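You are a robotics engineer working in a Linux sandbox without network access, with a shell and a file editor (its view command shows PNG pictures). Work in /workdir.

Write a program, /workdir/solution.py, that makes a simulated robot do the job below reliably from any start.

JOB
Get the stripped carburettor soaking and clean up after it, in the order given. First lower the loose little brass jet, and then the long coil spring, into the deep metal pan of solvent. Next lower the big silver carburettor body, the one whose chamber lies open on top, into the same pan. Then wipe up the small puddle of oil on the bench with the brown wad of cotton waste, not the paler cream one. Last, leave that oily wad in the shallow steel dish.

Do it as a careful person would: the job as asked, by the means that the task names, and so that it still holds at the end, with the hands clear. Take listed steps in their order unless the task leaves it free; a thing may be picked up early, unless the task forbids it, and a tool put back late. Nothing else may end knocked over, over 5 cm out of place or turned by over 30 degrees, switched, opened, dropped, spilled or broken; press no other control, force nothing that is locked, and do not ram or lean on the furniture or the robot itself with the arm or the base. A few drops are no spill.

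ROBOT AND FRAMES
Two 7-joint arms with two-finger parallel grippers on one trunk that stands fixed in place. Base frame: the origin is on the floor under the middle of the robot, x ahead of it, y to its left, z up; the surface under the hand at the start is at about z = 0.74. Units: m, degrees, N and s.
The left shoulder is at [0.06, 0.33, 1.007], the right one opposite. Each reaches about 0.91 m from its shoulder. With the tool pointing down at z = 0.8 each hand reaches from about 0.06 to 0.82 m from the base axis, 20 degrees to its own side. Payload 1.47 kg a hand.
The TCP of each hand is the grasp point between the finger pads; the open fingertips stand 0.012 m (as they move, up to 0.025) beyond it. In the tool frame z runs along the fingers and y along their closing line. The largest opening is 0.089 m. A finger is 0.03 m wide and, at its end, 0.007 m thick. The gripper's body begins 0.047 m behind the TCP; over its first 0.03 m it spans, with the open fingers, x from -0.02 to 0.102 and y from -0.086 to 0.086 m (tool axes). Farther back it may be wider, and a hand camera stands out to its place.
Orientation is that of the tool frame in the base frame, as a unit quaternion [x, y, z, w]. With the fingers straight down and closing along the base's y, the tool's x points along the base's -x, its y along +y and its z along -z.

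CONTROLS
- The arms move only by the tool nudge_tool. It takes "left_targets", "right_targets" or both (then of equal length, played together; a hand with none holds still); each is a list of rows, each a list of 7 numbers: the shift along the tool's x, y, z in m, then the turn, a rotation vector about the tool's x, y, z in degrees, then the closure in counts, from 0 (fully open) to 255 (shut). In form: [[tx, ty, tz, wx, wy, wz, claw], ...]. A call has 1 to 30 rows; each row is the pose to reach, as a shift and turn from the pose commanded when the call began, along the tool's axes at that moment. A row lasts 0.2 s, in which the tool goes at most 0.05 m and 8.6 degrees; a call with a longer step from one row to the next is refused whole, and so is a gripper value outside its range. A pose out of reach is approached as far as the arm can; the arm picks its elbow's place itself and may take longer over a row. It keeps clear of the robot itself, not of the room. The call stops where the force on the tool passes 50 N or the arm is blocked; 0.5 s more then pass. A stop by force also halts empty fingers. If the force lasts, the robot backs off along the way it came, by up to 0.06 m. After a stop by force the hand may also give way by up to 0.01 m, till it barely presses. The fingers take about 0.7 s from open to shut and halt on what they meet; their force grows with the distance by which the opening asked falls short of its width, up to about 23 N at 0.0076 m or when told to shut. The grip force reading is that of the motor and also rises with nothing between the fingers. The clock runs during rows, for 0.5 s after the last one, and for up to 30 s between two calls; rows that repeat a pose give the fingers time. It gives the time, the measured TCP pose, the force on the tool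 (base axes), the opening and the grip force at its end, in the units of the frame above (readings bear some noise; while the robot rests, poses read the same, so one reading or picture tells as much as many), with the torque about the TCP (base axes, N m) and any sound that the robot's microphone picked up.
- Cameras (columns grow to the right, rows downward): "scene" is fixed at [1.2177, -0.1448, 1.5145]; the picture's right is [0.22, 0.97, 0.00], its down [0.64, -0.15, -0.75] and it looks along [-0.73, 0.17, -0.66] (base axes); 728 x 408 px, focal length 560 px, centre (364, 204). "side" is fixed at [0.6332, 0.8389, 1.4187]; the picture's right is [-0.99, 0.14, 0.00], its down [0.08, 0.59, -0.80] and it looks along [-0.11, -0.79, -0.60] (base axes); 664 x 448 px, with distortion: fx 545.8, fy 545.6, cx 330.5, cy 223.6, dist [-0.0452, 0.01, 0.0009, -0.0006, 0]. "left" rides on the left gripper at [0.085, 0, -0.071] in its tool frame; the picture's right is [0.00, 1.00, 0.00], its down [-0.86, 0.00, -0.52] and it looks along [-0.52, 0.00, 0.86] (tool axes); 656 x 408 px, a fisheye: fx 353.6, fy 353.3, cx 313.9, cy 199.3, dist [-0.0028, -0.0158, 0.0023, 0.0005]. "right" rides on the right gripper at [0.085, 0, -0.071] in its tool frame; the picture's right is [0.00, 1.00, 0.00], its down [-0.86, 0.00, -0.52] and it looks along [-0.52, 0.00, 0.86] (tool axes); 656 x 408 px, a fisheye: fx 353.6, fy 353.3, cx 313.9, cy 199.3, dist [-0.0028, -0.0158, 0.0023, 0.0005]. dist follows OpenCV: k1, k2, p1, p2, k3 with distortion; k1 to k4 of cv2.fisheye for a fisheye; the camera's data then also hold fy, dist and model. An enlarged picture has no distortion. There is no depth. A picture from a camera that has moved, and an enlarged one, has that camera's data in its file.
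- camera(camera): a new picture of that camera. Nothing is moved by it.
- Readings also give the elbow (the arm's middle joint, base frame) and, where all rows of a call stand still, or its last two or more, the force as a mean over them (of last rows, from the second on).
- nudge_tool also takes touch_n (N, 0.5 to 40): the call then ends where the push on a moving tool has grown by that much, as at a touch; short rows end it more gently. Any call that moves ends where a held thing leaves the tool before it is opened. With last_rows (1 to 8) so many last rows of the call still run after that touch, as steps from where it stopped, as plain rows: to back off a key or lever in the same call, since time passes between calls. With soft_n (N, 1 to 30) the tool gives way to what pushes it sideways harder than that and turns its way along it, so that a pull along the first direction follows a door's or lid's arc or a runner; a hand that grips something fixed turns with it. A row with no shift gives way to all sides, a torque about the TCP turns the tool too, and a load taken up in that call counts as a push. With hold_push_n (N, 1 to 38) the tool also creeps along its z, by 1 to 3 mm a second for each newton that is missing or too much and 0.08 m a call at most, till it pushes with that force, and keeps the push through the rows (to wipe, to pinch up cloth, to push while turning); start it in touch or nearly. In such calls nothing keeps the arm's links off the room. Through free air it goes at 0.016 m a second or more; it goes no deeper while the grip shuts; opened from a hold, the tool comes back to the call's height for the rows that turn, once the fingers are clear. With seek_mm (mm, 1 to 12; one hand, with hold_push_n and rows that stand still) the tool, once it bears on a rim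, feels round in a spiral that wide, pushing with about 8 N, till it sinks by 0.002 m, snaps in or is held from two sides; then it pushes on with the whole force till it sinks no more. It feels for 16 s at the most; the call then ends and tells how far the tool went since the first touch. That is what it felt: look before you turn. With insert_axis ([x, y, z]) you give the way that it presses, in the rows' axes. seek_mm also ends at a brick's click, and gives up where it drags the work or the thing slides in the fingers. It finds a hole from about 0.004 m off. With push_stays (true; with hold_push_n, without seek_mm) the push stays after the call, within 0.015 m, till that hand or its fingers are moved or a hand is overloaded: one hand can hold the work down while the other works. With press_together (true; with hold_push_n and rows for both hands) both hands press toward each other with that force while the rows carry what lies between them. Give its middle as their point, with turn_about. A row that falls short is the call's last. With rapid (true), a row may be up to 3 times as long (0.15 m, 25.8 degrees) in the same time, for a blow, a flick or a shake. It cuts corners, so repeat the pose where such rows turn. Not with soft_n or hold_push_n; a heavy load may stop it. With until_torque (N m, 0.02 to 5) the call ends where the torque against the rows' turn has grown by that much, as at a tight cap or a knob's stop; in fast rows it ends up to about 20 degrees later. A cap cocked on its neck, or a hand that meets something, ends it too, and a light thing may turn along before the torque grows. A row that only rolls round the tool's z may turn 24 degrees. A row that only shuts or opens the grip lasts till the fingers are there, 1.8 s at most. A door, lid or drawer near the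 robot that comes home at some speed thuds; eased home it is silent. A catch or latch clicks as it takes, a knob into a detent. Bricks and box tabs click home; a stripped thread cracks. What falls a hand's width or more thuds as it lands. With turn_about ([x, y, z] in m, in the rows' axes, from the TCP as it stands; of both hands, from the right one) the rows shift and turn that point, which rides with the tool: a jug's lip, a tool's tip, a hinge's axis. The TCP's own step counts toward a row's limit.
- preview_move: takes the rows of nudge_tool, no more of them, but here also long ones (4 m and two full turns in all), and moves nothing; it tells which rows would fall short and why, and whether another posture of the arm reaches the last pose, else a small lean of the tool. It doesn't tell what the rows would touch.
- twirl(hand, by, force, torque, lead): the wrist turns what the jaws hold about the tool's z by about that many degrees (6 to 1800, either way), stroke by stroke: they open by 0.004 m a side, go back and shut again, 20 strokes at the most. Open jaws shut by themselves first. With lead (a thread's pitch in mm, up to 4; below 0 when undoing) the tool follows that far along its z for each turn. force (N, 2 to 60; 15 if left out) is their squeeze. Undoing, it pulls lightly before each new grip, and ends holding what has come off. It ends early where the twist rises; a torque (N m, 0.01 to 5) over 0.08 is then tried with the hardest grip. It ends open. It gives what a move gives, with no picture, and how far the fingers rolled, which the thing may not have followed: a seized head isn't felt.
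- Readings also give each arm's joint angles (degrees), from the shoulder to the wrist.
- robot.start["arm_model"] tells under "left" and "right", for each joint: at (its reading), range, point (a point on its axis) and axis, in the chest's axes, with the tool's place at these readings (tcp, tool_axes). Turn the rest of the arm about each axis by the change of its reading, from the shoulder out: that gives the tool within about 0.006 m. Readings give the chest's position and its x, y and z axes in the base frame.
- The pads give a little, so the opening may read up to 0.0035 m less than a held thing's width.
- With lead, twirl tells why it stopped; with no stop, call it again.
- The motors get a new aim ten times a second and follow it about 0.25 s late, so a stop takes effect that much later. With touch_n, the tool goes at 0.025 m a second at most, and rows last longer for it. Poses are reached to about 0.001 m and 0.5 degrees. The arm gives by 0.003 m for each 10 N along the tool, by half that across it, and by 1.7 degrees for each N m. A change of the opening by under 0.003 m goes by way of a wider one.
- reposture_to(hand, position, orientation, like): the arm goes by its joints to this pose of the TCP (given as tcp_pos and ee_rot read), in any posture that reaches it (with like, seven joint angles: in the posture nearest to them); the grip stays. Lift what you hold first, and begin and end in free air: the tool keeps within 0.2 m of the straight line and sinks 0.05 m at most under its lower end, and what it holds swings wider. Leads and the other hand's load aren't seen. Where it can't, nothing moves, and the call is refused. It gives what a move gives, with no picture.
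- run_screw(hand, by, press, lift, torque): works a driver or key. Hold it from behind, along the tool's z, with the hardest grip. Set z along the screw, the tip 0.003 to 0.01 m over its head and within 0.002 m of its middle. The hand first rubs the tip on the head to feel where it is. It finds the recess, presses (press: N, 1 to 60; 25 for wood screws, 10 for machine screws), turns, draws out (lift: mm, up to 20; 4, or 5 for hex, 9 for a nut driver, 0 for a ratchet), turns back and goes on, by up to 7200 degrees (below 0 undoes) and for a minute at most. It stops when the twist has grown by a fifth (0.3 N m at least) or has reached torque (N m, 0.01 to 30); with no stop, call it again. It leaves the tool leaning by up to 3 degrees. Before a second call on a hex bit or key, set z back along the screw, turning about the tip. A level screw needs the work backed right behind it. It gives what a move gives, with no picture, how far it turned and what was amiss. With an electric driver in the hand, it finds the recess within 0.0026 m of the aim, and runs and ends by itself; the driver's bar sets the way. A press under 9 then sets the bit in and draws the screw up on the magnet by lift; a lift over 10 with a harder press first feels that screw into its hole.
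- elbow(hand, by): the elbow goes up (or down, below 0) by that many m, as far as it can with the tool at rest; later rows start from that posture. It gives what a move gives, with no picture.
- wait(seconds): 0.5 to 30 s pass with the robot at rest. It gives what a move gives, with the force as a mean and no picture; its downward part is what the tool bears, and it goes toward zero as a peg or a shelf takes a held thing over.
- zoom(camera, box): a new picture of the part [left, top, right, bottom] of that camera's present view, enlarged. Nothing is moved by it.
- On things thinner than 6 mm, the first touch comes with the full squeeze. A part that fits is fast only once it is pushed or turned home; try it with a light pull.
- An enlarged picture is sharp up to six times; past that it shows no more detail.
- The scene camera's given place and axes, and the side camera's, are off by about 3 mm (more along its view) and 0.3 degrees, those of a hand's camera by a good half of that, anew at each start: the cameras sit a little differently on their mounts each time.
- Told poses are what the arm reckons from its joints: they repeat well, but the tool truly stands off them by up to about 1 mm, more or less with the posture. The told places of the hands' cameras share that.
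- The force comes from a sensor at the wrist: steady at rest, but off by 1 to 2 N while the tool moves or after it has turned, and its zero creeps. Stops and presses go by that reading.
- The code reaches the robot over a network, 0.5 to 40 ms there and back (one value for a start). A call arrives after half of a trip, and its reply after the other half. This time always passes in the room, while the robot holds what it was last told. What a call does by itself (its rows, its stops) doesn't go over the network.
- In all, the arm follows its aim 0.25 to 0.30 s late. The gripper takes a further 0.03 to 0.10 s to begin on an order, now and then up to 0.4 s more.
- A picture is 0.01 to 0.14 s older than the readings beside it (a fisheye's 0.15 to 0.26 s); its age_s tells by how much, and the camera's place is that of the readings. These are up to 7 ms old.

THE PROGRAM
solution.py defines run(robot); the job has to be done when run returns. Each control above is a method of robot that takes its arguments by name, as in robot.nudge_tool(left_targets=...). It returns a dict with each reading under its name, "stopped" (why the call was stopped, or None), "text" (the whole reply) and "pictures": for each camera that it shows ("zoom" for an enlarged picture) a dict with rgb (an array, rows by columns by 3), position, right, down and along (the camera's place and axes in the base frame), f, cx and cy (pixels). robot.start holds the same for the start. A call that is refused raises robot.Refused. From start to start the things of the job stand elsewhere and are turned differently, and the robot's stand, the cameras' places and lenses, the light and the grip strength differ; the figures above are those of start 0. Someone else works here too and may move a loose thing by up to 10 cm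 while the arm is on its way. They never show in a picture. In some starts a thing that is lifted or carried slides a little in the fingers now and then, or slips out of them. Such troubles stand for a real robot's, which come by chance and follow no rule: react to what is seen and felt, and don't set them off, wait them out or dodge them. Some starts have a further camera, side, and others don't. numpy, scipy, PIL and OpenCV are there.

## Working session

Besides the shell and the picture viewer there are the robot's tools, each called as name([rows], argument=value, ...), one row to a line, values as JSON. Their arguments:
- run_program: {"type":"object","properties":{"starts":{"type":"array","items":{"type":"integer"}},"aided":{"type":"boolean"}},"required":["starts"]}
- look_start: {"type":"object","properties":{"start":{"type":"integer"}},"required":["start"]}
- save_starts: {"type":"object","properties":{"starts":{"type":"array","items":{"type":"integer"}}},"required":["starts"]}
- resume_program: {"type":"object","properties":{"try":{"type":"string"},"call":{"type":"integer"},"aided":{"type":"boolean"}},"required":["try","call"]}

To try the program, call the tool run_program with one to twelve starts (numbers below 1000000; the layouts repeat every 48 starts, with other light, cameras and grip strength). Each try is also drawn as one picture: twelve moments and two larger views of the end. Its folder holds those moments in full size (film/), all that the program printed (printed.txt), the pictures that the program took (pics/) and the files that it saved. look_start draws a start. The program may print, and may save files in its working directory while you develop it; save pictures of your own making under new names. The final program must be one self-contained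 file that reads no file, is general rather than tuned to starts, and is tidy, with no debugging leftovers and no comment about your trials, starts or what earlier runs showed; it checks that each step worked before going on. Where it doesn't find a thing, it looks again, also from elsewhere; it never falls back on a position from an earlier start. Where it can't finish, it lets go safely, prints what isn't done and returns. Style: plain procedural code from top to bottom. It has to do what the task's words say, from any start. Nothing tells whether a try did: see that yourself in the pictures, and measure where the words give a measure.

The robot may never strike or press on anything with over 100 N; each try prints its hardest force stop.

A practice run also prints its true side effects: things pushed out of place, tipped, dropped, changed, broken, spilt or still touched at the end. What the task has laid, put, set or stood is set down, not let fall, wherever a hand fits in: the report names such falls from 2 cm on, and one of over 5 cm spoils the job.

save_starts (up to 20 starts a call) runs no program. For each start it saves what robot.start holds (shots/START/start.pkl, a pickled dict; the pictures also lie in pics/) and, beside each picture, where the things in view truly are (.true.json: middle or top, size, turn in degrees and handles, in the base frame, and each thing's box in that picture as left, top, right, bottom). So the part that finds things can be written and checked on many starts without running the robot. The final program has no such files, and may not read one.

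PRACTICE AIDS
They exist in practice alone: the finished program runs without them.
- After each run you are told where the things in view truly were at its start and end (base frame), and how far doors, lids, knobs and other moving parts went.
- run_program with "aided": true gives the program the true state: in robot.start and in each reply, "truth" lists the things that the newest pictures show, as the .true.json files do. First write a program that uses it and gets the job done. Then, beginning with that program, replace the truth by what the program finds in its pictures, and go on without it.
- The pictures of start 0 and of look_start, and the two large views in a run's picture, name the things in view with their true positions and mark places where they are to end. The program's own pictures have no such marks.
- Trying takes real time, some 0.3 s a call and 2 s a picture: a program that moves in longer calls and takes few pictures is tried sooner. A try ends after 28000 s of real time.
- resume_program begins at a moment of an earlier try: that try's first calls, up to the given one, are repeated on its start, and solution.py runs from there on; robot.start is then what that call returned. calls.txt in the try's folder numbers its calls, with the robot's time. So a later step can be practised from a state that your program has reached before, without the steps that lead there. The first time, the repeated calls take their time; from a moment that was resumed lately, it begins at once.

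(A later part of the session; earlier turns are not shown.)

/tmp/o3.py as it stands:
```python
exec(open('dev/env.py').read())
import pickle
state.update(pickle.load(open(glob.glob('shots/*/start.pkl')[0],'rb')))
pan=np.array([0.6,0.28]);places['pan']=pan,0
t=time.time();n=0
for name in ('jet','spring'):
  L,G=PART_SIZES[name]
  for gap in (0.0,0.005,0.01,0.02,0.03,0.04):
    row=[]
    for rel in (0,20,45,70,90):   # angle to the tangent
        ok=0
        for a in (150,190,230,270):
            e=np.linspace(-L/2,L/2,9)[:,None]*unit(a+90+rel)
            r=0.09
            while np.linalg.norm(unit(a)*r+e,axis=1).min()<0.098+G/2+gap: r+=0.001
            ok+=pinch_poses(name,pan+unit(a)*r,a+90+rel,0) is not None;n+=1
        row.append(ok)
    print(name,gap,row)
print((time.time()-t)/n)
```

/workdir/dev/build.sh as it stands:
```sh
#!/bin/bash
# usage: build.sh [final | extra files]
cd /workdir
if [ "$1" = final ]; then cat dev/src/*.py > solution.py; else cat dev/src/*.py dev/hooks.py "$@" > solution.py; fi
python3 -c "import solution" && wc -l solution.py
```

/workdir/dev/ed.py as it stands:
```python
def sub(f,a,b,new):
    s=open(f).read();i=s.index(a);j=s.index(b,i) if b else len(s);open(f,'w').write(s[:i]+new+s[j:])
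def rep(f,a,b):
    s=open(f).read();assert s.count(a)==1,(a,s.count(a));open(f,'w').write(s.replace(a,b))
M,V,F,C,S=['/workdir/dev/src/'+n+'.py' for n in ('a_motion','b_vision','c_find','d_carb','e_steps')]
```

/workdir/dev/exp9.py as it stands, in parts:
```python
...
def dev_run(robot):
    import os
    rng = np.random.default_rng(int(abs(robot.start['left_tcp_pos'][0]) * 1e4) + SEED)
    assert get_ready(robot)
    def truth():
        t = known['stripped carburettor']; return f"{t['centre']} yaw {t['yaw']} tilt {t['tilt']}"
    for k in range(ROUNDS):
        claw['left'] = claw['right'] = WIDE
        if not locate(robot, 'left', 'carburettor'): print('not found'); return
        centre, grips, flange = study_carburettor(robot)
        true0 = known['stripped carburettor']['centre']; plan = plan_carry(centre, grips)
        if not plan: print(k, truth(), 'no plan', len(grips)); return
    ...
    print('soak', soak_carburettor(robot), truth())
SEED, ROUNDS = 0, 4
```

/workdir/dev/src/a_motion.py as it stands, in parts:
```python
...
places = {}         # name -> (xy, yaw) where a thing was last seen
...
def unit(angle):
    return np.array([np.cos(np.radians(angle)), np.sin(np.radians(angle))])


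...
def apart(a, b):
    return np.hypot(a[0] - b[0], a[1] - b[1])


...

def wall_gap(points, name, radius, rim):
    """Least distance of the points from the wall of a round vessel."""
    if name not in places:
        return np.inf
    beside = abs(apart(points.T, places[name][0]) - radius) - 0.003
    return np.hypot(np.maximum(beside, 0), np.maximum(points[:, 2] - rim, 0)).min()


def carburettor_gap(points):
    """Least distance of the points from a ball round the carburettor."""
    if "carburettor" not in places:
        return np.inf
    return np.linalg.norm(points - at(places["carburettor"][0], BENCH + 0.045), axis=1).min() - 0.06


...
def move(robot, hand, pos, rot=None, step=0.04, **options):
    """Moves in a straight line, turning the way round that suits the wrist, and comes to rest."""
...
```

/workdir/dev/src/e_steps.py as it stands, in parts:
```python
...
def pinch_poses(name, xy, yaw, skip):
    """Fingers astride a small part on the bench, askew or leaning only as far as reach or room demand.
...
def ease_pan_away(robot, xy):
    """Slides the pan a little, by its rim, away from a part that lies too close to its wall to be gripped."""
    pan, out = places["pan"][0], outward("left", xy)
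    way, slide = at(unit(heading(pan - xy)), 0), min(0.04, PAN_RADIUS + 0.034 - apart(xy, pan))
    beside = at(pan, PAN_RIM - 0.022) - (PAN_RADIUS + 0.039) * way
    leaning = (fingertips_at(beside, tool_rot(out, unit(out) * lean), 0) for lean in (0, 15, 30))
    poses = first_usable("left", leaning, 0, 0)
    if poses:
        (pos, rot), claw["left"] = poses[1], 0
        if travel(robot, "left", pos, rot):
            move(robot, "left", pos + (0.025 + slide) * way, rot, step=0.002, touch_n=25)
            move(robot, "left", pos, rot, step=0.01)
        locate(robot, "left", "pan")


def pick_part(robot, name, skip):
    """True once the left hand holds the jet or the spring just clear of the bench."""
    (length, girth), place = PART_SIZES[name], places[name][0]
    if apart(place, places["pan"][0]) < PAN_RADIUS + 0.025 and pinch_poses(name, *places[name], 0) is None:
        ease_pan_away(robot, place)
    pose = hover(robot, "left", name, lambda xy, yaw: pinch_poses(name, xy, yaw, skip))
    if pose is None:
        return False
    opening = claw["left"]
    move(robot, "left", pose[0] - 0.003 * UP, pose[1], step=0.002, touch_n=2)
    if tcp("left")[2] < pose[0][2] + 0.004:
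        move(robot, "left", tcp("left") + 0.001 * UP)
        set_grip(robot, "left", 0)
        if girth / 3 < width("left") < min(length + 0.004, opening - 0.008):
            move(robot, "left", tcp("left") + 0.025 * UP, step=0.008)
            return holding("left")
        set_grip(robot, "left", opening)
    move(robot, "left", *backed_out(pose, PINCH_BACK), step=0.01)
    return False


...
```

run_program(starts=[11,2,17,7], aided=true)

```text
start 11: the program ran to its end; ended at 429 s after 237 calls; force stops 0; side effects: wash pan was pushed out of place; picture: runs/039_start11/film.png
truly, at the start (base frame, m): main jet middle [0.396, -0.06, 0.743], turned -90.0 degrees; wash pan middle [0.575, 0.175, 0.791], turned 13.0 degrees; slide spring middle [0.366, 0.077, 0.748], turned 151.0 degrees; stripped carburettor middle [0.89, 0.196, 0.785], turned -61.0 degrees; oily cotton waste middle [0.717, -0.134, 0.756]; steel parts dish middle [0.416, -0.456, 0.761], turned 165.0 degrees
truly, at the end (base frame, m): main jet middle [0.537, 0.104, 0.747], turned 160.0 degrees; wash pan middle [0.491, 0.125, 0.791], turned 15.0 degrees; slide spring middle [0.504, 0.157, 0.805], turned 85.0 degrees; stripped carburettor middle [0.89, 0.196, 0.785], turned -61.0 degrees; oily cotton waste middle [0.717, -0.134, 0.756]; steel parts dish middle [0.416, -0.456, 0.761], turned 165.0 degrees; big screwdriver middle [0.656, -0.361, 0.753], turned 33.0 degrees; choke knob middle [0.847, 0.18, 0.793], slid to 0.0 (shut 0.0, open 0.013); throttle lever middle [0.873, 0.158, 0.787], turned to -0.0 degrees (shut 0.0, open 75.0)
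truly, parts that move: choke knob slides from 0 (shut) to 13 (open) mm: 0 at the start, 0 to 0 on the way, 0 at the end; idle screw turns from 0 (shut) to 540 (open) degrees: 180 at the start, 180 to 180 on the way, 180 at the end; throttle lever turns from 0 (shut) to 75 (open) degrees: -0 at the start, -0 to -0 on the way, -0 at the end
jet [0.403, 0.143, 0.743] from pan 0.175 [0.575, 0.175, 0.791]
jet [0.403, 0.143, 0.743] from pan 0.128 [0.529, 0.168, 0.791]
jet [0.396, 0.142, 0.743] from pan 0.09 [0.484, 0.16, 0.791]
  now [0.396, 0.142, 0.743] [0.484, 0.16, 0.791]
jet True 132 [0.572, 0.15, 0.747] pan [0.484, 0.16, 0.791] [0.526, 0.168, 0.791]
spring [0.407, 0.038, 0.748] from pan 0.176 [0.526, 0.168, 0.791]
spring [0.407, 0.038, 0.748] from pan 0.129 [0.495, 0.133, 0.791]
spring [0.4, 0.03, 0.748] from pan 0.096 [0.465, 0.1, 0.791]
  now [0.4, 0.03, 0.748] [0.465, 0.1, 0.791]
spring True 75 [0.504, 0.157, 0.805] pan [0.465, 0.1, 0.791] [0.491, 0.125, 0.791]

start 2: the program ran to its end; ended at 449 s after 234 calls; force stops 0; side effects: wash pan was pushed out of place; picture: runs/039_start2/film.png
truly, at the start (base frame, m): main jet middle [0.346, 0.04, 0.743], turned -90.0 degrees; wash pan middle [0.503, 0.485, 0.791], turned -163.0 degrees; slide spring middle [0.236, 0.216, 0.748], turned 60.0 degrees; stripped carburettor middle [0.69, 0.181, 0.785], turned 93.0 degrees; oily cotton waste middle [0.667, -0.034, 0.756]; steel parts dish middle [0.298, -0.125, 0.761], turned -52.0 degrees; pilot jet middle [0.689, 0.188, 0.823], turned 93.0 degrees; idle screw middle [0.712, 0.22, 0.819], turned to 180.0 degrees (shut 0.0, open 540.0); throttle lever middle [0.722, 0.208, 0.787], turned to -0.0 degrees (shut 0.0, open 75.0)
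truly, at the end (base frame, m): main jet middle [0.525, 0.407, 0.747], turned -83.0 degrees; wash pan middle [0.478, 0.391, 0.791], turned -162.0 degrees; slide spring middle [0.473, 0.425, 0.805], turned 117.0 degrees; stripped carburettor middle [0.69, 0.181, 0.785], turned 93.0 degrees; oily cotton waste middle [0.667, -0.034, 0.756]; steel parts dish middle [0.298, -0.125, 0.761], turned -52.0 degrees; pilot jet middle [0.689, 0.188, 0.823], turned 93.0 degrees; pebble middle [0.512, 0.647, 0.742], turned -40.0 degrees; idle screw middle [0.712, 0.22, 0.819], turned to 180.0 degrees (shut 0.0, open 540.0); big screwdriver middle [0.607, -0.261, 0.753], turned 33.0 degrees; sweet wrapper middle [0.533, 0.659, 0.74], its own corners [[0.511, 0.656, 0.74], [0.549, 0.645, 0.74], [0.555, 0.662, 0.74], [0.517, 0.674, 0.74]], 100% lying open; throttle lever middle [0.722, 0.208, 0.787], turned to -0.0 degrees (shut 0.0, open 75.0); choke knob middle [0.736, 0.177, 0.793], slid to 0.0 (shut 0.0, open 0.013)
truly, parts that move: idle screw turns from 0 (shut) to 540 (open) degrees: 180 at the start, 180 to 180 on the way, 180 at the end; throttle lever turns from 0 (shut) to 75 (open) degrees: -0 at the start, -0 to -0 on the way, -0 at the end; choke knob slides from 0 (shut) to 13 (open) mm: 0 at the start, 0 to 0 on the way, 0 at the end
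jet [0.49, 0.312, 0.743] from pan 0.173 [0.503, 0.485, 0.791]
jet [0.49, 0.312, 0.743] from pan 0.13 [0.499, 0.442, 0.791]
jet [0.49, 0.308, 0.743] from pan 0.09 [0.496, 0.398, 0.791]
  now [0.49, 0.308, 0.743] [0.496, 0.398, 0.791]
jet True 146 [0.543, 0.457, 0.747] pan [0.496, 0.398, 0.791] [0.497, 0.442, 0.791]
spring [0.444, 0.274, 0.748] from pan 0.176 [0.497, 0.442, 0.791]
spring [0.444, 0.274, 0.748] from pan 0.131 [0.483, 0.399, 0.791]
spring [0.441, 0.262, 0.748] from pan 0.096 [0.467, 0.354, 0.791]
  now [0.441, 0.262, 0.748] [0.467, 0.354, 0.791]
spring True 76 [0.473, 0.425, 0.805] pan [0.467, 0.354, 0.791] [0.478, 0.391, 0.791]

start 17: the program ran to its end; ended at 383 s after 214 calls; force stops 0; side effects: wash pan was pushed out of place; picture: runs/039_start17/film.png
truly, at the start (base frame, m): main jet middle [0.396, -0.01, 0.743], turned -90.0 degrees; wash pan middle [0.583, 0.412, 0.791], turned -129.0 degrees; slide spring middle [0.463, 0.089, 0.748], turned -78.0 degrees; stripped carburettor middle [0.661, 0.149, 0.785], turned -146.0 degrees; oily cotton waste middle [0.717, -0.084, 0.756]; steel parts dish middle [0.403, -0.323, 0.761], turned -55.0 degrees; idle screw middle [0.616, 0.147, 0.819], turned to 180.0 degrees (shut 0.0, open 540.0); throttle lever middle [0.621, 0.162, 0.787], turned to -0.0 degrees (shut 0.0, open 75.0); choke knob middle [0.64, 0.19, 0.793], slid to 0.0 (shut 0.0, open 0.013)
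truly, at the end (base frame, m): main jet middle [0.426, 0.487, 0.743], turned -171.0 degrees; wash pan middle [0.517, 0.395, 0.791], turned -129.0 degrees; slide spring middle [0.511, 0.423, 0.805], turned -81.0 degrees; stripped carburettor middle [0.661, 0.149, 0.785], turned -146.0 degrees; oily cotton waste middle [0.717, -0.084, 0.756]; steel parts dish middle [0.403, -0.323, 0.761], turned -55.0 degrees; choke knob middle [0.64, 0.19, 0.793], slid to 0.0 (shut 0.0, open 0.013); idle screw middle [0.616, 0.147, 0.819], turned to 180.0 degrees (shut 0.0, open 540.0); pebble middle [0.562, 0.597, 0.742], turned -40.0 degrees; throttle lever middle [0.621, 0.162, 0.787], turned to -0.0 degrees (shut 0.0, open 75.0); sweet wrapper middle [0.583, 0.609, 0.74], its own corners [[0.561, 0.606, 0.74], [0.599, 0.595, 0.74], [0.605, 0.612, 0.74], [0.566, 0.624, 0.74]], 100% lying open; pilot jet middle [0.654, 0.145, 0.823], turned -146.0 degrees; big screwdriver middle [0.657, -0.311, 0.753], turned 33.0 degrees; fallen leaf middle [0.305, 0.692, 0.742], turned -125.0 degrees
truly, parts that move: idle screw turns from 0 (shut) to 540 (open) degrees: 180 at the start, 180 to 180 on the way, 180 at the end; throttle lever turns from 0 (shut) to 75 (open) degrees: -0 at the start, -0 to -0 on the way, -0 at the end; choke knob slides from 0 (shut) to 13 (open) mm: 0 at the start, 0 to 0 on the way, 0 at the end
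jet [0.424, 0.487, 0.743] from pan 0.176 [0.583, 0.412, 0.791]
jet [0.424, 0.487, 0.743] from pan 0.128 [0.541, 0.436, 0.791]
jet [0.418, 0.49, 0.743] from pan 0.09 [0.502, 0.458, 0.791]
  now [0.418, 0.49, 0.743] [0.502, 0.458, 0.791]
jet False 80 [0.426, 0.487, 0.743] pan [0.502, 0.458, 0.791] [0.542, 0.442, 0.791]
spring [0.463, 0.281, 0.748] from pan 0.179 [0.542, 0.442, 0.791]
spring [0.463, 0.281, 0.748] from pan 0.134 [0.524, 0.4, 0.791]
spring [0.461, 0.277, 0.748] from pan 0.095 [0.503, 0.362, 0.791]
  now [0.461, 0.277, 0.748] [0.503, 0.362, 0.791]
spring True 74 [0.511, 0.423, 0.805] pan [0.503, 0.362, 0.791] [0.517, 0.395, 0.791]

start 7: the program ran to its end; ended at 389 s after 207 calls; force stops 0; side effects: wash pan was pushed out of place; picture: runs/039_start7/film.png
truly, at the start (base frame, m): main jet middle [0.396, -0.01, 0.743], turned -90.0 degrees; wash pan middle [0.677, 0.377, 0.791], turned 61.0 degrees; slide spring middle [0.35, 0.204, 0.748], turned 90.0 degrees; stripped carburettor middle [0.892, 0.249, 0.785], turned 113.0 degrees; oily cotton waste middle [0.717, -0.084, 0.756]; steel parts dish middle [0.356, -0.169, 0.761], turned 92.0 degrees
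truly, at the end (base frame, m): main jet middle [0.597, 0.178, 0.747], turned 173.0 degrees; wash pan middle [0.545, 0.184, 0.791], turned 63.0 degrees; slide spring middle [0.552, 0.215, 0.805], turned 93.0 degrees; stripped carburettor middle [0.892, 0.249, 0.785], turned 113.0 degrees; oily cotton waste middle [0.717, -0.084, 0.756]; steel parts dish middle [0.356, -0.169, 0.761], turned 92.0 degrees; big screwdriver middle [0.657, -0.311, 0.753], turned 33.0 degrees; pilot jet middle [0.89, 0.256, 0.823], turned 113.0 degrees; idle screw middle [0.9, 0.294, 0.819], turned to 180.0 degrees (shut 0.0, open 540.0); throttle lever middle [0.913, 0.286, 0.787], turned to -0.0 degrees (shut 0.0, open 75.0)
truly, parts that move: idle screw turns from 0 (shut) to 540 (open) degrees: 180 at the start, 180 to 180 on the way, 180 at the end; throttle lever turns from 0 (shut) to 75 (open) degrees: -0 at the start, -0 to -0 on the way, -0 at the end; choke knob slides from 0 (shut) to 13 (open) mm: 0 at the start, 0 to 0 on the way, 0 at the end
jet [0.479, 0.032, 0.743] from pan 0.398 [0.677, 0.377, 0.791]
jet [0.479, 0.032, 0.743] from pan 0.35 [0.653, 0.336, 0.791]
jet [0.479, 0.032, 0.743] from pan 0.305 [0.63, 0.297, 0.791]
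jet [0.479, 0.032, 0.743] from pan 0.259 [0.605, 0.258, 0.791]
  now [0.479, 0.032, 0.743] [0.582, 0.217, 0.791]
jet True 41 [0.633, 0.212, 0.747] pan [0.582, 0.217, 0.791] [0.582, 0.217, 0.791]
spring [0.456, 0.094, 0.748] from pan 0.176 [0.582, 0.217, 0.791]
spring [0.456, 0.094, 0.748] from pan 0.133 [0.551, 0.187, 0.791]
spring [0.452, 0.089, 0.748] from pan 0.095 [0.519, 0.156, 0.791]
  now [0.452, 0.089, 0.748] [0.519, 0.156, 0.791]
spring True 73 [0.552, 0.215, 0.805] pan [0.519, 0.156, 0.791] [0.545, 0.184, 0.791]
```

```bash
cd /workdir; n=$(grep -n "soak_part" runs/039_start17/trace.txt | head -1 | cut -d: -f1); tail -n +$n runs/039_start17/trace.txt | cut -c1-180 | grep -v "travel>\|look>rise" | head -60; echo; grep -v "spot" runs/039_start7/trace.txt | sed -n 25,48p | cut -c1-220
```

```text
 137.5 74 camera left dev_run>soak_part>locate>confirm>look
 137.5   spot jet 0.12 1.78 [0.416, 0.489] 62
 142.8 77 dev_run>soak_part>pick_part>ease_pan_away>move l [0.426, 0.486, 0.844] w 0.0 g 22.8 F [-6.6, 2.4, 2.4] 
 149.3 78 dev_run>soak_part>pick_part>ease_pan_away>move l [0.435, 0.482, 0.844] w 0.0 g 23.1 F [-4.7, 3.3, 1.1] 
 150.7 79 dev_run>soak_part>pick_part>ease_pan_away>move l [0.376, 0.505, 0.845] w 0.0 g 22.7 F [0.2, -0.2, 0.2] 
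 157.2 83 camera left dev_run>soak_part>pick_part>ease_pan_away>locate>confirm>look
 157.2   spot pan 0.12 1.93 [0.538, 0.442] 0
 158.5 85 camera left dev_run>soak_part>pick_part>ease_pan_away>locate>confirm>look
 158.5   spot pan 0.12 1.89 [0.541, 0.439] 0
 165.1 88 camera left dev_run>soak_part>pick_part>hover
 165.1   spot jet 0.03 0.02 [0.396, 0.511] 62
 169.9 92 camera left dev_run>soak_part>pick_part>hover>locate>confirm>look
 169.9   spot jet 0.12 1.47 [0.416, 0.488] 62
 176.8 95 camera left dev_run>soak_part>pick_part>hover
 176.8   spot jet 0.03 0.02 [0.398, 0.518] 168
 176.8 96 dev_run>soak_part>pick_part>move l [0.417, 0.489, 0.766] w 0.0508 g 0.1 F [-0.1, -0.1, 0.5] STOP stopped in row 24 (left hand): the force on the tool changed
 182.3 97 dev_run>soak_part>pick_part>move l [0.416, 0.489, 0.766] w 0.0508 g 0.0 F [-0.1, 0.3, -0.1] 
 183.3 98 dev_run>soak_part>pick_part>set_grip l [0.418, 0.49, 0.773] w 0.0 g 22.7 F [0.3, 0.2, 0.1] STOP stopped in row 2 (left hand): the held thing left the tool; 
 184.7 99 dev_run>soak_part>pick_part>set_grip l [0.418, 0.49, 0.772] w 0.0515 g 0.0 F [-0.2, 0.0, -0.1] 
 186.1 100 dev_run>soak_part>pick_part>move l [0.409, 0.488, 0.81] w 0.0515 g 0.1 F [0.2, 0.2, -0.2] 
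 193.1 104 camera left dev_run>soak_part>locate>confirm>look
 193.1   spot jet 0.12 1.6 [0.426, 0.485] 8
 194.4 106 camera left dev_run>soak_part>locate>confirm>look
 194.4   spot jet 0.12 1.59 [0.425, 0.485] 8
 195.7 108 camera left dev_run>soak_part>locate>confirm>look
 195.7   spot jet 0.12 1.59 [0.426, 0.485] 8
 196.9 110 camera left dev_run>soak_part>locate>confirm>look
 196.9   spot jet 0.12 1.57 [0.425, 0.485] 0
 204.1 113 camera left dev_run>soak_part>pick_part>hover
 204.1   spot jet 0.03 0.0 [0.427, 0.515] 152
 209.5 117 camera left dev_run>soak_part>pick_part>hover>locate>confirm>look
 209.5   spot jet 0.12 1.56 [0.426, 0.485] 10
 210.8 119 camera left dev_run>soak_part>locate>confirm>look
 210.8   spot jet 0.12 1.57 [0.425, 0.485] 8
 212.1 121 camera left dev_run>soak_part>locate>confirm>look
 212.1   spot jet 0.12 1.47 [0.426, 0.485] 8
 213.4 123 camera left dev_run>soak_part>locate>confirm>look
 213.4   spot jet 0.12 1.55 [0.425, 0.485] 10
 214.7 125 camera left dev_run>soak_part>locate>confirm>look
 214.7   spot jet 0.12 1.51 [0.425, 0.485] 8
 216.1 127 camera left dev_run>soak_part>locate>confirm>look
 216.1   spot jet 0.12 1.54 [0.425, 0.485] 10
 216.1   spot spring 0.3 1.56 [0.463, 0.08] 101
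 216.1   spot spring 0.3 1.53 [0.462, 0.089] 101
 216.1   spot spring 0.3 0.25 [0.726, -0.044] 0
 216.1   spot spring 0.3 0.65 [0.462, 0.074] 109
 216.1   spot spring 0.3 1.85 [0.461, 0.088] 101
 223.2 129 camera left dev_run>locate>confirm>look
 223.2   spot spring 0.12 1.84 [0.463, 0.088] 101
 230.8 132 camera left dev_run>pick_part>hover
 230.8   spot spring 0.03 2.12 [0.463, 0.092] 101
 230.8 133 dev_run>pick_part>move l [0.463, 0.088, 0.765] w 0.0373 g 0.1 F [0.3, 0.2, 0.7] STOP stopped in row 25 (left hand): the force on the tool changed
 236.6 134 dev_run>pick_part>move l [0.463, 0.088, 0.766] w 0.0373 g 0.0 F [0.0, 0.1, 0.1] 
 237.6 135 dev_run>pick_part>set_grip l [0.463, 0.088, 0.766] w 0.0152 g 28.6 F [0.0, 0.1, 0.1] 
 238.9 136 dev_run>pick_part>move l [0.462, 0.088, 0.791] w 0.0152 g 27.8 F [-0.1, 0.0, -0.4] 
 250.9 141 dev_run>set_down>move l [0.463, 0.281, 0.779] w 0.0152 g 27.5 F [-0.3, 0.0, 0.2] 
 252.9 142 dev_run>set_down>move l [0.463, 0.28, 0.766] w 0.0152 g 28.2 F [-0.1, 0.2, -0.2] STOP stopped in row 9 (left hand): the force on the tool changed 
 255.2 143 dev_run>let_go>set_grip l [0.463, 0.28, 0.766] w 0.0281 g 0.1 F [0.4, 0.0, 0.0] 
 256.4 144 dev_run>let_go>rise>move l [0.463, 0.28, 0.826] w 0.0281 g 0.1 F [0.3, -0.1, -0.5] 
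 258.2 145 dev_run>let_go>rise>move l [0.462, 0.28, 0.9] w 0.0281 g 0.0 F [0.1, -0.1, 0.0] 

  46.4 25 dev_run>locate>confirm>look>travel>park>move r [0.4, -0.52, 0.981] w 0.0889 g 0.1 F [-1.8, -3.5, 0.8] 
  50.7 26 dev_run>locate>confirm>look>travel>move l [0.37, 0.012, 0.917] w 0.0889 g 0.1 F [-2.1, 0.7, 0.0] 
  54.3 27 camera left dev_run>locate>confirm>look
  54.3 28 dev_run>pick_part>hover>travel>move l [0.397, -0.012, 0.9] w 0.0283 g 0.1 F [-1.5, 0.5, -0.1] 
  57.0 29 dev_run>pick_part>hover>travel>move l [0.397, -0.011, 0.809] w 0.0283 g 0.1 F [-0.1, -0.3, 0.1] 
  61.6 30 camera left dev_run>pick_part>hover
  61.6 31 dev_run>pick_part>move l [0.396, -0.011, 0.765] w 0.0283 g 0.0 F [0.1, 0.2, 0.4] STOP stopped in row 25 (left hand): the force on the tool changed
  67.2 32 dev_run>pick_part>move l [0.396, -0.012, 0.766] w 0.0283 g 0.1 F [-0.1, 0.0, -0.1] 
  68.2 33 dev_run>pick_part>set_grip l [0.396, -0.012, 0.766] w 0.0073 g 20.4 F [0.0, -0.1, 0.0] 
  69.6 34 dev_run>pick_part>move l [0.396, -0.011, 0.792] w 0.0073 g 21.4 F [-0.1, 0.2, -0.3] 
  71.1 35 dev_run>travel>rise>move l [0.396, -0.011, 0.851] w 0.0 g 17.2 F [0.1, 0.1, 0.0] 
  72.8 36 dev_run>travel>rise>move l [0.398, -0.011, 0.866] w 0.0 g 17.7 F [1.6, 0.3, 1.7] STOP stopped in row 3 (left hand): the held thing left the tool; 
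  73.8 37 dev_run>let_go>set_grip l [0.396, -0.012, 0.865] w 0.014 g 0.0 F [0.0, 0.1, -0.2] 
  75.0 38 dev_run>let_go>rise>move l [0.396, -0.012, 0.9] w 0.014 g 0.0 F [0.0, 0.1, -0.1] 
  76.4 39 dev_run>let_go>rise>move l [0.396, -0.012, 0.899] w 0.014 g 0.1 F [0.2, 0.2, -0.3] 
  77.3 40 dev_run>locate>confirm>look>travel>move l [0.636, 0.211, 0.915] w 0.0889 g 0.1 F [-0.7, 0.5, -0.6] 
  80.1 41 camera left dev_run>locate>confirm>look
  80.1 42 dev_run>locate>confirm>look>travel>move l [0.37, 0.011, 0.914] w 0.0889 g 0.0 F [-0.7, 0.3, -0.4] 
  83.4 43 camera left dev_run>locate>confirm>look
  83.4 44 dev_run>locate>confirm>look>travel>move l [0.449, 0.053, 0.916] w 0.0889 g 0.1 F [-0.4, 0.7, -0.5] 
  85.9 45 camera left dev_run>locate>confirm>look
  85.9 46 dev_run>ease_pan_away>travel>move l [0.741, 0.492, 0.899] w 0.0 g 16.7 F [0.1, -0.2, 0.1] 
  89.8 47 dev_run>ease_pan_away>travel>move l [0.743, 0.494, 0.846] w 0.0 g 16.9 F [-0.1, 0.0, -0.2] 
  92.8 48 dev_run>ease_pan_away>move l [0.716, 0.447, 0.847] w 0.0 g 17.0 F [3.5, 5.7, 2.2] 
```

```bash
cd /workdir; cat > /tmp/t6.py <<'EOF'
exec(open('/workdir/dev/ed.py').read())
sub(M,'def wall_gap','def carburettor_gap','''def wall_gap(points, name, radius, rim):
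    """Least distance of the points from the wall of a round vessel, which narrows a little toward its foot."""
    if name not in places:
        return np.inf
    outside, above = apart(points.T, places[name][0]) - radius, points[:, 2] - rim
    beside = np.maximum(-outside, outside + 0.09 * np.maximum(-above, 0)) - 0.003
    return np.hypot(np.maximum(beside, 0), np.maximum(above, 0)).min()


''')
rep(S,'move(robot, "left", pos + (0.025 + slide) * way','move(robot, "left", pos + (0.022 + slide) * way')
EOF
python3 /tmp/t6.py; sed -i 's/0.098+G\/2+gap/0.087+G\/2+gap/' /tmp/o3.py; python3 /tmp/o3.py; cat >> /tmp/o3.py <<'EOF'
for r in (0.105,0.11,0.115,0.12,0.125,0.13):
    print(r,[sum(pinch_poses(name,pan+unit(a)*r,a+rel,0) is not None for a in (130,160,200,270) for rel in range(0,180,30)) for name in ('jet',)])
EOF
python3 /tmp/o3.py | tail -6
```

```text
jet 0.0 [0, 0, 0, 0, 0]
jet 0.005 [0, 0, 0, 0, 0]
jet 0.01 [0, 0, 0, 0, 0]
jet 0.02 [0, 4, 4, 4, 4]
jet 0.03 [4, 4, 4, 4, 4]
jet 0.04 [4, 4, 4, 4, 4]
spring 0.0 [0, 0, 4, 4, 4]
spring 0.005 [0, 4, 4, 4, 4]
spring 0.01 [4, 4, 4, 4, 4]
spring 0.02 [4, 4, 4, 4, 4]
spring 0.03 [4, 4, 4, 4, 4]
spring 0.04 [4, 4, 4, 4, 4]
0.17015068431695302
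0.105 [0]
0.11 [0]
0.115 [4]
0.12 [8]
0.125 [24]
0.13 [24]
```

```bash
cd /workdir; sed -i 's/if apart(place, places\["pan"\]\[0\]) < PAN_RADIUS + 0.025 and/if apart(place, places["pan"][0]) < PAN_RADIUS + 0.03 and/' dev/src/e_steps.py; grep -n "PAN_RADIUS + 0.03" dev/src/e_steps.py; sed -i 's/^    assert get_ready(robot)/    note(robot.start); claw.update(left=WIDE, right=WIDE)\n    assert get_ready(robot)/' dev/exp9.py; sed -i 's/SEED, ROUNDS = 0, 4/SEED, ROUNDS = 1, 3/' dev/exp9.py; dev/build.sh dev/exp9.py; rm -rf dev/src_v39; cp -r dev/src dev/src_v39
```

```text
65:    way, slide = at(unit(heading(pan - xy)), 0), min(0.04, PAN_RADIUS + 0.034 - apart(xy, pan))
66:    beside = at(pan, PAN_RIM - 0.022) - (PAN_RADIUS + 0.039) * way
80:    if apart(place, places["pan"][0]) < PAN_RADIUS + 0.03 and pinch_poses(name, *places[name], 0) is None:
1351 solution.py
```

run_program(starts=[1,5,8,12,14,18], aided=true)

```text
start 1: the program ran to its end; ended at 261 s after 148 calls; force stops 0; side effects: none; picture: runs/040_start1/film.png
truly, at the start (base frame, m): main jet middle [0.396, -0.01, 0.743], turned -90.0 degrees; wash pan middle [0.609, 0.39, 0.791], turned -37.0 degrees; slide spring middle [0.371, 0.254, 0.748], turned 46.0 degrees; stripped carburettor middle [0.532, 0.123, 0.785], turned 53.0 degrees; oily cotton waste middle [0.717, -0.084, 0.756]; steel parts dish middle [0.366, -0.214, 0.761], turned 142.0 degrees; choke knob middle [0.565, 0.091, 0.793], slid to 0.0 (shut 0.0, open 0.013); idle screw middle [0.574, 0.139, 0.819], turned to 180.0 degrees (shut 0.0, open 540.0); throttle lever middle [0.574, 0.123, 0.787], turned to -0.0 degrees (shut 0.0, open 75.0)
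truly, at the end (base frame, m): main jet middle [0.396, -0.01, 0.743], turned -90.0 degrees; wash pan middle [0.609, 0.39, 0.791], turned -37.0 degrees; slide spring middle [0.358, 0.263, 0.748], turned 49.0 degrees; stripped carburettor middle [0.623, 0.363, 0.789], turned 63.0 degrees; oily cotton waste middle [0.717, -0.084, 0.756]; steel parts dish middle [0.366, -0.214, 0.761], turned 142.0 degrees; throttle lever middle [0.606, 0.398, 0.804], turned to -0.0 degrees (shut 0.0, open 75.0); choke knob middle [0.579, 0.377, 0.798], slid to 0.0 (shut 0.0, open 0.013); idle screw middle [0.61, 0.415, 0.772], turned to 182.7 degrees (shut 0.0, open 540.0); pebble middle [0.562, 0.597, 0.742], turned -40.0 degrees; sweet wrapper middle [0.583, 0.609, 0.74], its own corners [[0.561, 0.606, 0.74], [0.599, 0.595, 0.74], [0.605, 0.612, 0.74], [0.566, 0.624, 0.74]], 100% lying open; big screwdriver middle [0.657, -0.311, 0.753], turned 33.0 degrees
truly, parts that move: choke knob slides from 0 (shut) to 13 (open) mm: 0 at the start, 0 to 0 on the way, 0 at the end; idle screw turns from 0 (shut) to 540 (open) degrees: 180 at the start, 180 to 182.7 on the way, 182.7 at the end; throttle lever turns from 0 (shut) to 75 (open) degrees: -0 at the start, -0 to -0 on the way, -0 at the end
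0 [0.534, 0.122, 0.785] yaw 53.0 tilt 0 err [0.005, -0.001, -0.002] l in w 0.056 ok True high True w 0.0552 [0.534, 0.123, 0.884] yaw 54.0 tilt 0
1 [0.391, 0.239, 0.785] yaw 69.0 tilt 162 err [-0.001, -0.0, 0.003] l in w 0.068 ok True high True w 0.072 [0.579, 0.207, 0.884] yaw 69.0 tilt 163
2 [0.594, 0.214, 0.785] yaw 67.0 tilt 150 err [0.001, -0.002, 0.005] l in w 0.068 ok True high True w 0.0704 [0.578, 0.208, 0.884] yaw 67.0 tilt 152
soak True [0.623, 0.363, 0.789] yaw 63.0 tilt 157

start 5: the program ran to its end; ended at 244 s after 135 calls; force stops 0; side effects: none; picture: runs/040_start5/film.png
truly, at the start (base frame, m): main jet middle [0.446, -0.06, 0.743], turned -90.0 degrees; wash pan middle [0.575, 0.2, 0.791], turned -145.0 degrees; slide spring middle [0.38, 0.239, 0.748], turned 76.0 degrees; stripped carburettor middle [0.849, 0.247, 0.785], turned 70.0 degrees; oily cotton waste middle [0.767, -0.134, 0.756]; steel parts dish middle [0.482, -0.398, 0.761], turned 152.0 degrees; big screwdriver middle [0.706, -0.361, 0.753], turned 33.0 degrees
truly, at the end (base frame, m): main jet middle [0.446, -0.06, 0.743], turned -90.0 degrees; wash pan middle [0.575, 0.2, 0.791], turned -145.0 degrees; slide spring middle [0.38, 0.239, 0.748], turned 76.0 degrees; stripped carburettor middle [0.566, 0.204, 0.794], turned 162.0 degrees; oily cotton waste middle [0.767, -0.134, 0.756]; steel parts dish middle [0.482, -0.398, 0.761], turned 152.0 degrees; choke knob middle [0.607, 0.181, 0.799], slid to 0.0 (shut 0.0, open 0.013); throttle lever middle [0.592, 0.184, 0.769], turned to -0.0 degrees (shut 0.0, open 75.0); idle screw middle [0.606, 0.215, 0.755], turned to 180.0 degrees (shut 0.0, open 540.0); big screwdriver middle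 [0.706, -0.361, 0.753], turned 33.0 degrees; pebble middle [0.612, 0.547, 0.742], turned -40.0 degrees; sweet wrapper middle [0.633, 0.559, 0.74], its own corners [[0.611, 0.556, 0.74], [0.649, 0.545, 0.74], [0.655, 0.562, 0.74], [0.617, 0.574, 0.74]], 100% lying open
truly, parts that move: idle screw turns from 0 (shut) to 540 (open) degrees: 180 at the start, 180 to 180 on the way, 180 at the end; choke knob slides from 0 (shut) to 13 (open) mm: 0 at the start, 0 to 0 on the way, 0 at the end; throttle lever turns from 0 (shut) to 75 (open) degrees: -0 at the start, -0 to -0 on the way, -0 at the end
0 [0.849, 0.246, 0.786] yaw 70.0 tilt 0 err [0.002, 0.001, -0.002] l fetch w 0.056 ok True low True w 0.0567
1 [0.848, 0.248, 0.786] yaw 40.0 tilt 0 err [0.002, 0.0, -0.002] l in w 0.056 ok True high True w 0.0548 [0.665, 0.044, 0.879] yaw 40.0 tilt 2
2 [0.678, 0.09, 0.79] yaw 174.0 tilt 91 err [0.001, -0.004, -0.004] l in w 0.048 ok True high True w 0.0505 [0.574, 0.021, 0.889] yaw 177.0 tilt 91
soak True [0.566, 0.204, 0.794] yaw 162.0 tilt 91

start 8: the program ran to its end; ended at 260 s after 143 calls; force stops 0; side effects: none; picture: runs/040_start8/film.png
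truly, at the start (base frame, m): main jet middle [0.396, -0.01, 0.743], turned -90.0 degrees; wash pan middle [0.551, 0.275, 0.791], turned 179.0 degrees; slide spring middle [0.268, 0.064, 0.748], turned -79.0 degrees; stripped carburettor middle [0.716, 0.165, 0.785], turned 83.0 degrees; oily cotton waste middle [0.717, -0.084, 0.756]; steel parts dish middle [0.358, -0.152, 0.761], turned 64.0 degrees
truly, at the end (base frame, m): main jet middle [0.396, -0.01, 0.743], turned -90.0 degrees; wash pan middle [0.551, 0.275, 0.791], turned 179.0 degrees; slide spring middle [0.268, 0.064, 0.748], turned -79.0 degrees; stripped carburettor middle [0.575, 0.257, 0.789], turned 96.0 degrees; oily cotton waste middle [0.717, -0.084, 0.756]; steel parts dish middle [0.358, -0.152, 0.761], turned 64.0 degrees; throttle lever middle [0.541, 0.277, 0.804], turned to -0.0 degrees (shut 0.0, open 75.0); choke knob middle [0.53, 0.245, 0.798], slid to -0.0 (shut 0.0, open 0.013); idle screw middle [0.536, 0.294, 0.772], turned to 180.6 degrees (shut 0.0, open 540.0); big screwdriver middle [0.657, -0.311, 0.753], turned 33.0 degrees; pebble middle [0.562, 0.597, 0.742], turned -40.0 degrees; sweet wrapper middle [0.583, 0.609, 0.74], its own corners [[0.561, 0.606, 0.74], [0.599, 0.595, 0.74], [0.605, 0.612, 0.74], [0.567, 0.624, 0.74]], 100% lying open
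truly, parts that move: idle screw turns from 0 (shut) to 540 (open) degrees: 180 at the start, 180 to 181.3 on the way, 180.6 at the end; throttle lever turns from 0 (shut) to 75 (open) degrees: -0 at the start, -0 to -0 on the way, -0 at the end; choke knob slides from 0 (shut) to 13 (open) mm: 0 at the start, 0 to 0 on the way, -0 at the end
0 [0.716, 0.164, 0.785] yaw 83.0 tilt 0 err [0.002, 0.001, -0.002] l in w 0.056 ok True high True w 0.0548 [0.583, 0.091, 0.88] yaw 82.0 tilt 1
1 [0.471, 0.154, 0.787] yaw 82.0 tilt 127 err [-0.002, 0.001, 0.006] l fetch w 0.050 ok True low True w 0.0467
2 [0.469, 0.074, 0.786] yaw 88.0 tilt 144 err [-0.0, 0.001, 0.005] l in w 0.068 ok True high False w 0.0 [0.574, 0.128, 0.787] yaw 92.0 tilt 142
soak True [0.575, 0.257, 0.789] yaw 96.0 tilt 157

start 12: the program ran to its end; ended at 278 s after 164 calls; force stops 0; side effects: none; picture: runs/040_start12/film.png
truly, at the start (base frame, m): main jet middle [0.396, -0.01, 0.743], turned -90.0 degrees; wash pan middle [0.605, 0.33, 0.791], turned -31.0 degrees; slide spring middle [0.405, 0.229, 0.748], turned -131.0 degrees; stripped carburettor middle [0.701, 0.114, 0.785], turned -117.0 degrees; oily cotton waste middle [0.717, -0.084, 0.756]; steel parts dish middle [0.35, -0.242, 0.761], turned -135.0 degrees; idle screw middle [0.663, 0.091, 0.819], turned to 180.0 degrees (shut 0.0, open 540.0); throttle lever middle [0.66, 0.107, 0.787], turned to -0.0 degrees (shut 0.0, open 75.0); choke knob middle [0.663, 0.14, 0.793], slid to 0.0 (shut 0.0, open 0.013)
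truly, at the end (base frame, m): main jet middle [0.396, -0.01, 0.743], turned -90.0 degrees; wash pan middle [0.605, 0.33, 0.791], turned -31.0 degrees; slide spring middle [0.405, 0.229, 0.748], turned -131.0 degrees; stripped carburettor middle [0.621, 0.303, 0.789], turned 71.0 degrees; oily cotton waste middle [0.717, -0.084, 0.756]; steel parts dish middle [0.35, -0.242, 0.761], turned -135.0 degrees; throttle lever middle [0.599, 0.335, 0.804], turned to -0.0 degrees (shut 0.0, open 75.0); choke knob middle [0.576, 0.311, 0.798], slid to -0.0 (shut 0.0, open 0.013); idle screw middle [0.601, 0.353, 0.772], turned to 178.3 degrees (shut 0.0, open 540.0); pebble middle [0.562, 0.597, 0.742], turned -40.0 degrees; sweet wrapper middle [0.583, 0.609, 0.74], its own corners [[0.561, 0.606, 0.74], [0.599, 0.595, 0.74], [0.605, 0.612, 0.74], [0.567, 0.624, 0.74]], 100% lying open; big screwdriver middle [0.657, -0.311, 0.753], turned 33.0 degrees
truly, parts that move: idle screw turns from 0 (shut) to 540 (open) degrees: 180 at the start, 178.3 to 180 on the way, 178.3 at the end; throttle lever turns from 0 (shut) to 75 (open) degrees: -0 at the start, -0 to -0 on the way, -0 at the end; choke knob slides from 0 (shut) to 13 (open) mm: 0 at the start, 0 to 0 on the way, -0 at the end
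0 [0.701, 0.114, 0.785] yaw -117.0 tilt 0 err [-0.002, -0.001, -0.002] l in w 0.056 ok True high True w 0.0549 [0.574, 0.15, 0.884] yaw -117.0 tilt 0
1 [0.52, -0.067, 0.785] yaw 80.0 tilt 157 err [-0.002, 0.001, 0.0] l in w 0.068 ok True high True w 0.0705 [0.574, 0.149, 0.884] yaw 80.0 tilt 157
2 [0.618, 0.129, 0.785] yaw 78.0 tilt 151 err [-0.002, -0.002, 0.001] l in w 0.068 ok True high True w 0.0699 [0.579, 0.149, 0.881] yaw 78.0 tilt 159
soak True [0.621, 0.303, 0.789] yaw 71.0 tilt 157

start 14: the program ran to its end; ended at 255 s after 146 calls; force stops 0; side effects: none; picture: runs/040_start14/film.png
truly, at the start (base frame, m): main jet middle [0.346, 0.04, 0.743], turned -90.0 degrees; wash pan middle [0.516, 0.463, 0.791], turned -25.0 degrees; slide spring middle [0.235, -0.007, 0.748], turned 159.0 degrees; stripped carburettor middle [0.726, 0.293, 0.785], turned -120.0 degrees; oily cotton waste middle [0.667, -0.034, 0.756]; steel parts dish middle [0.324, -0.211, 0.761], turned -79.0 degrees
truly, at the end (base frame, m): main jet middle [0.346, 0.04, 0.743], turned -90.0 degrees; wash pan middle [0.516, 0.463, 0.791], turned -25.0 degrees; slide spring middle [0.235, -0.007, 0.748], turned 159.0 degrees; stripped carburettor middle [0.506, 0.457, 0.786], turned 96.0 degrees; oily cotton waste middle [0.667, -0.034, 0.756]; steel parts dish middle [0.324, -0.211, 0.761], turned -79.0 degrees; choke knob middle [0.501, 0.454, 0.832], slid to -0.0 (shut 0.0, open 0.013); throttle lever middle [0.504, 0.485, 0.817], turned to -0.0 degrees (shut 0.0, open 75.0); idle screw middle [0.47, 0.493, 0.809], turned to 178.0 degrees (shut 0.0, open 540.0); pebble middle [0.512, 0.647, 0.742], turned -40.0 degrees; sweet wrapper middle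 [0.533, 0.659, 0.74], its own corners [[0.511, 0.656, 0.74], [0.549, 0.645, 0.74], [0.555, 0.662, 0.74], [0.516, 0.674, 0.74]], 100% lying open; big screwdriver middle [0.607, -0.261, 0.753], turned 33.0 degrees; fallen leaf middle [0.255, 0.742, 0.742], turned -125.0 degrees
truly, parts that move: choke knob slides from 0 (shut) to 13 (open) mm: 0 at the start, 0 to 0 on the way, -0 at the end; idle screw turns from 0 (shut) to 540 (open) degrees: 180 at the start, 178 to 180 on the way, 178 at the end; throttle lever turns from 0 (shut) to 75 (open) degrees: -0 at the start, -0 to -0 on the way, -0 at the end
0 [0.727, 0.293, 0.785] yaw -119.0 tilt 0 err [-0.003, -0.001, -0.002] l in w 0.056 ok True high True w 0.0552 [0.549, 0.282, 0.883] yaw -119.0 tilt 1
1 [0.485, 0.148, 0.786] yaw 78.0 tilt 142 err [-0.001, 0.002, 0.006] l in w 0.068 ok True high True w 0.0699 [0.5, 0.144, 0.876] yaw 80.0 tilt 163
2 [0.516, 0.18, 0.785] yaw 96.0 tilt 158 err [-0.001, -0.0, 0.003] l in w 0.068 ok True high True w 0.0723 [0.528, 0.175, 0.879] yaw 97.0 tilt 174
soak True [0.506, 0.457, 0.786] yaw 96.0 tilt 87

start 18: the program ran to its end; ended at 277 s after 160 calls; force stops 0; side effects: none; picture: runs/040_start18/film.png
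truly, at the start (base frame, m): main jet middle [0.346, -0.06, 0.743], turned -90.0 degrees; wash pan middle [0.562, 0.255, 0.791], turned 150.0 degrees; slide spring middle [0.212, 0.142, 0.748], turned -85.0 degrees; stripped carburettor middle [0.803, 0.172, 0.785], turned 94.0 degrees; oily cotton waste middle [0.667, -0.134, 0.756]; steel parts dish middle [0.34, -0.287, 0.761], turned -156.0 degrees; big screwdriver middle [0.606, -0.361, 0.753], turned 33.0 degrees
truly, at the end (base frame, m): main jet middle [0.346, -0.06, 0.743], turned -90.0 degrees; wash pan middle [0.562, 0.256, 0.791], turned 150.0 degrees; slide spring middle [0.212, 0.142, 0.748], turned -85.0 degrees; stripped carburettor middle [0.55, 0.255, 0.789], turned -79.0 degrees; oily cotton waste middle [0.667, -0.134, 0.756]; steel parts dish middle [0.34, -0.287, 0.761], turned -156.0 degrees; throttle lever middle [0.585, 0.238, 0.804], turned to -0.0 degrees (shut 0.0, open 75.0); choke knob middle [0.594, 0.27, 0.798], slid to 0.0 (shut 0.0, open 0.013); idle screw middle [0.592, 0.221, 0.772], turned to 179.4 degrees (shut 0.0, open 540.0); pilot jet middle [0.566, 0.245, 0.756], turned -79.0 degrees; big screwdriver middle [0.606, -0.361, 0.753], turned 33.0 degrees; pebble middle [0.512, 0.547, 0.742], turned -40.0 degrees; sweet wrapper middle [0.533, 0.559, 0.74], its own corners [[0.511, 0.556, 0.74], [0.549, 0.545, 0.74], [0.555, 0.562, 0.74], [0.517, 0.574, 0.74]], 100% lying open
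truly, parts that move: idle screw turns from 0 (shut) to 540 (open) degrees: 180 at the start, 179.4 to 180 on the way, 179.4 at the end; throttle lever turns from 0 (shut) to 75 (open) degrees: -0 at the start, -0 to -0 on the way, -0 at the end; choke knob slides from 0 (shut) to 13 (open) mm: 0 at the start, 0 to 0 on the way, 0 at the end
0 [0.803, 0.172, 0.786] yaw 94.0 tilt 0 err [0.001, 0.001, -0.002] l fetch w 0.056 ok True low True w 0.0568
1 [0.805, 0.172, 0.785] yaw 110.0 tilt 0 err [0.002, 0.003, -0.002] l in w 0.056 ok True high True w 0.0547 [0.59, 0.071, 0.883] yaw 109.0 tilt 0
2 [0.594, -0.027, 0.785] yaw -77.0 tilt 150 err [-0.001, -0.002, 0.002] l in w 0.068 ok True high True w 0.0704 [0.554, 0.071, 0.881] yaw -76.0 tilt 158
soak True [0.55, 0.255, 0.789] yaw -79.0 tilt 157
```

```bash
cd /workdir; awk 'length>120 {print FILENAME":"FNR": "$0}' dev/src/*.py; dev/build.sh final; grep -n "open(\|truth\|import\|dev" solution.py; cp solution.py dev/final_v41.py
```

```text
1282 solution.py
5:import itertools
7:import cv2
8:import numpy as np
9:from scipy import ndimage, signal, spatial
10:from scipy.spatial.transform import Rotation as Rot
```

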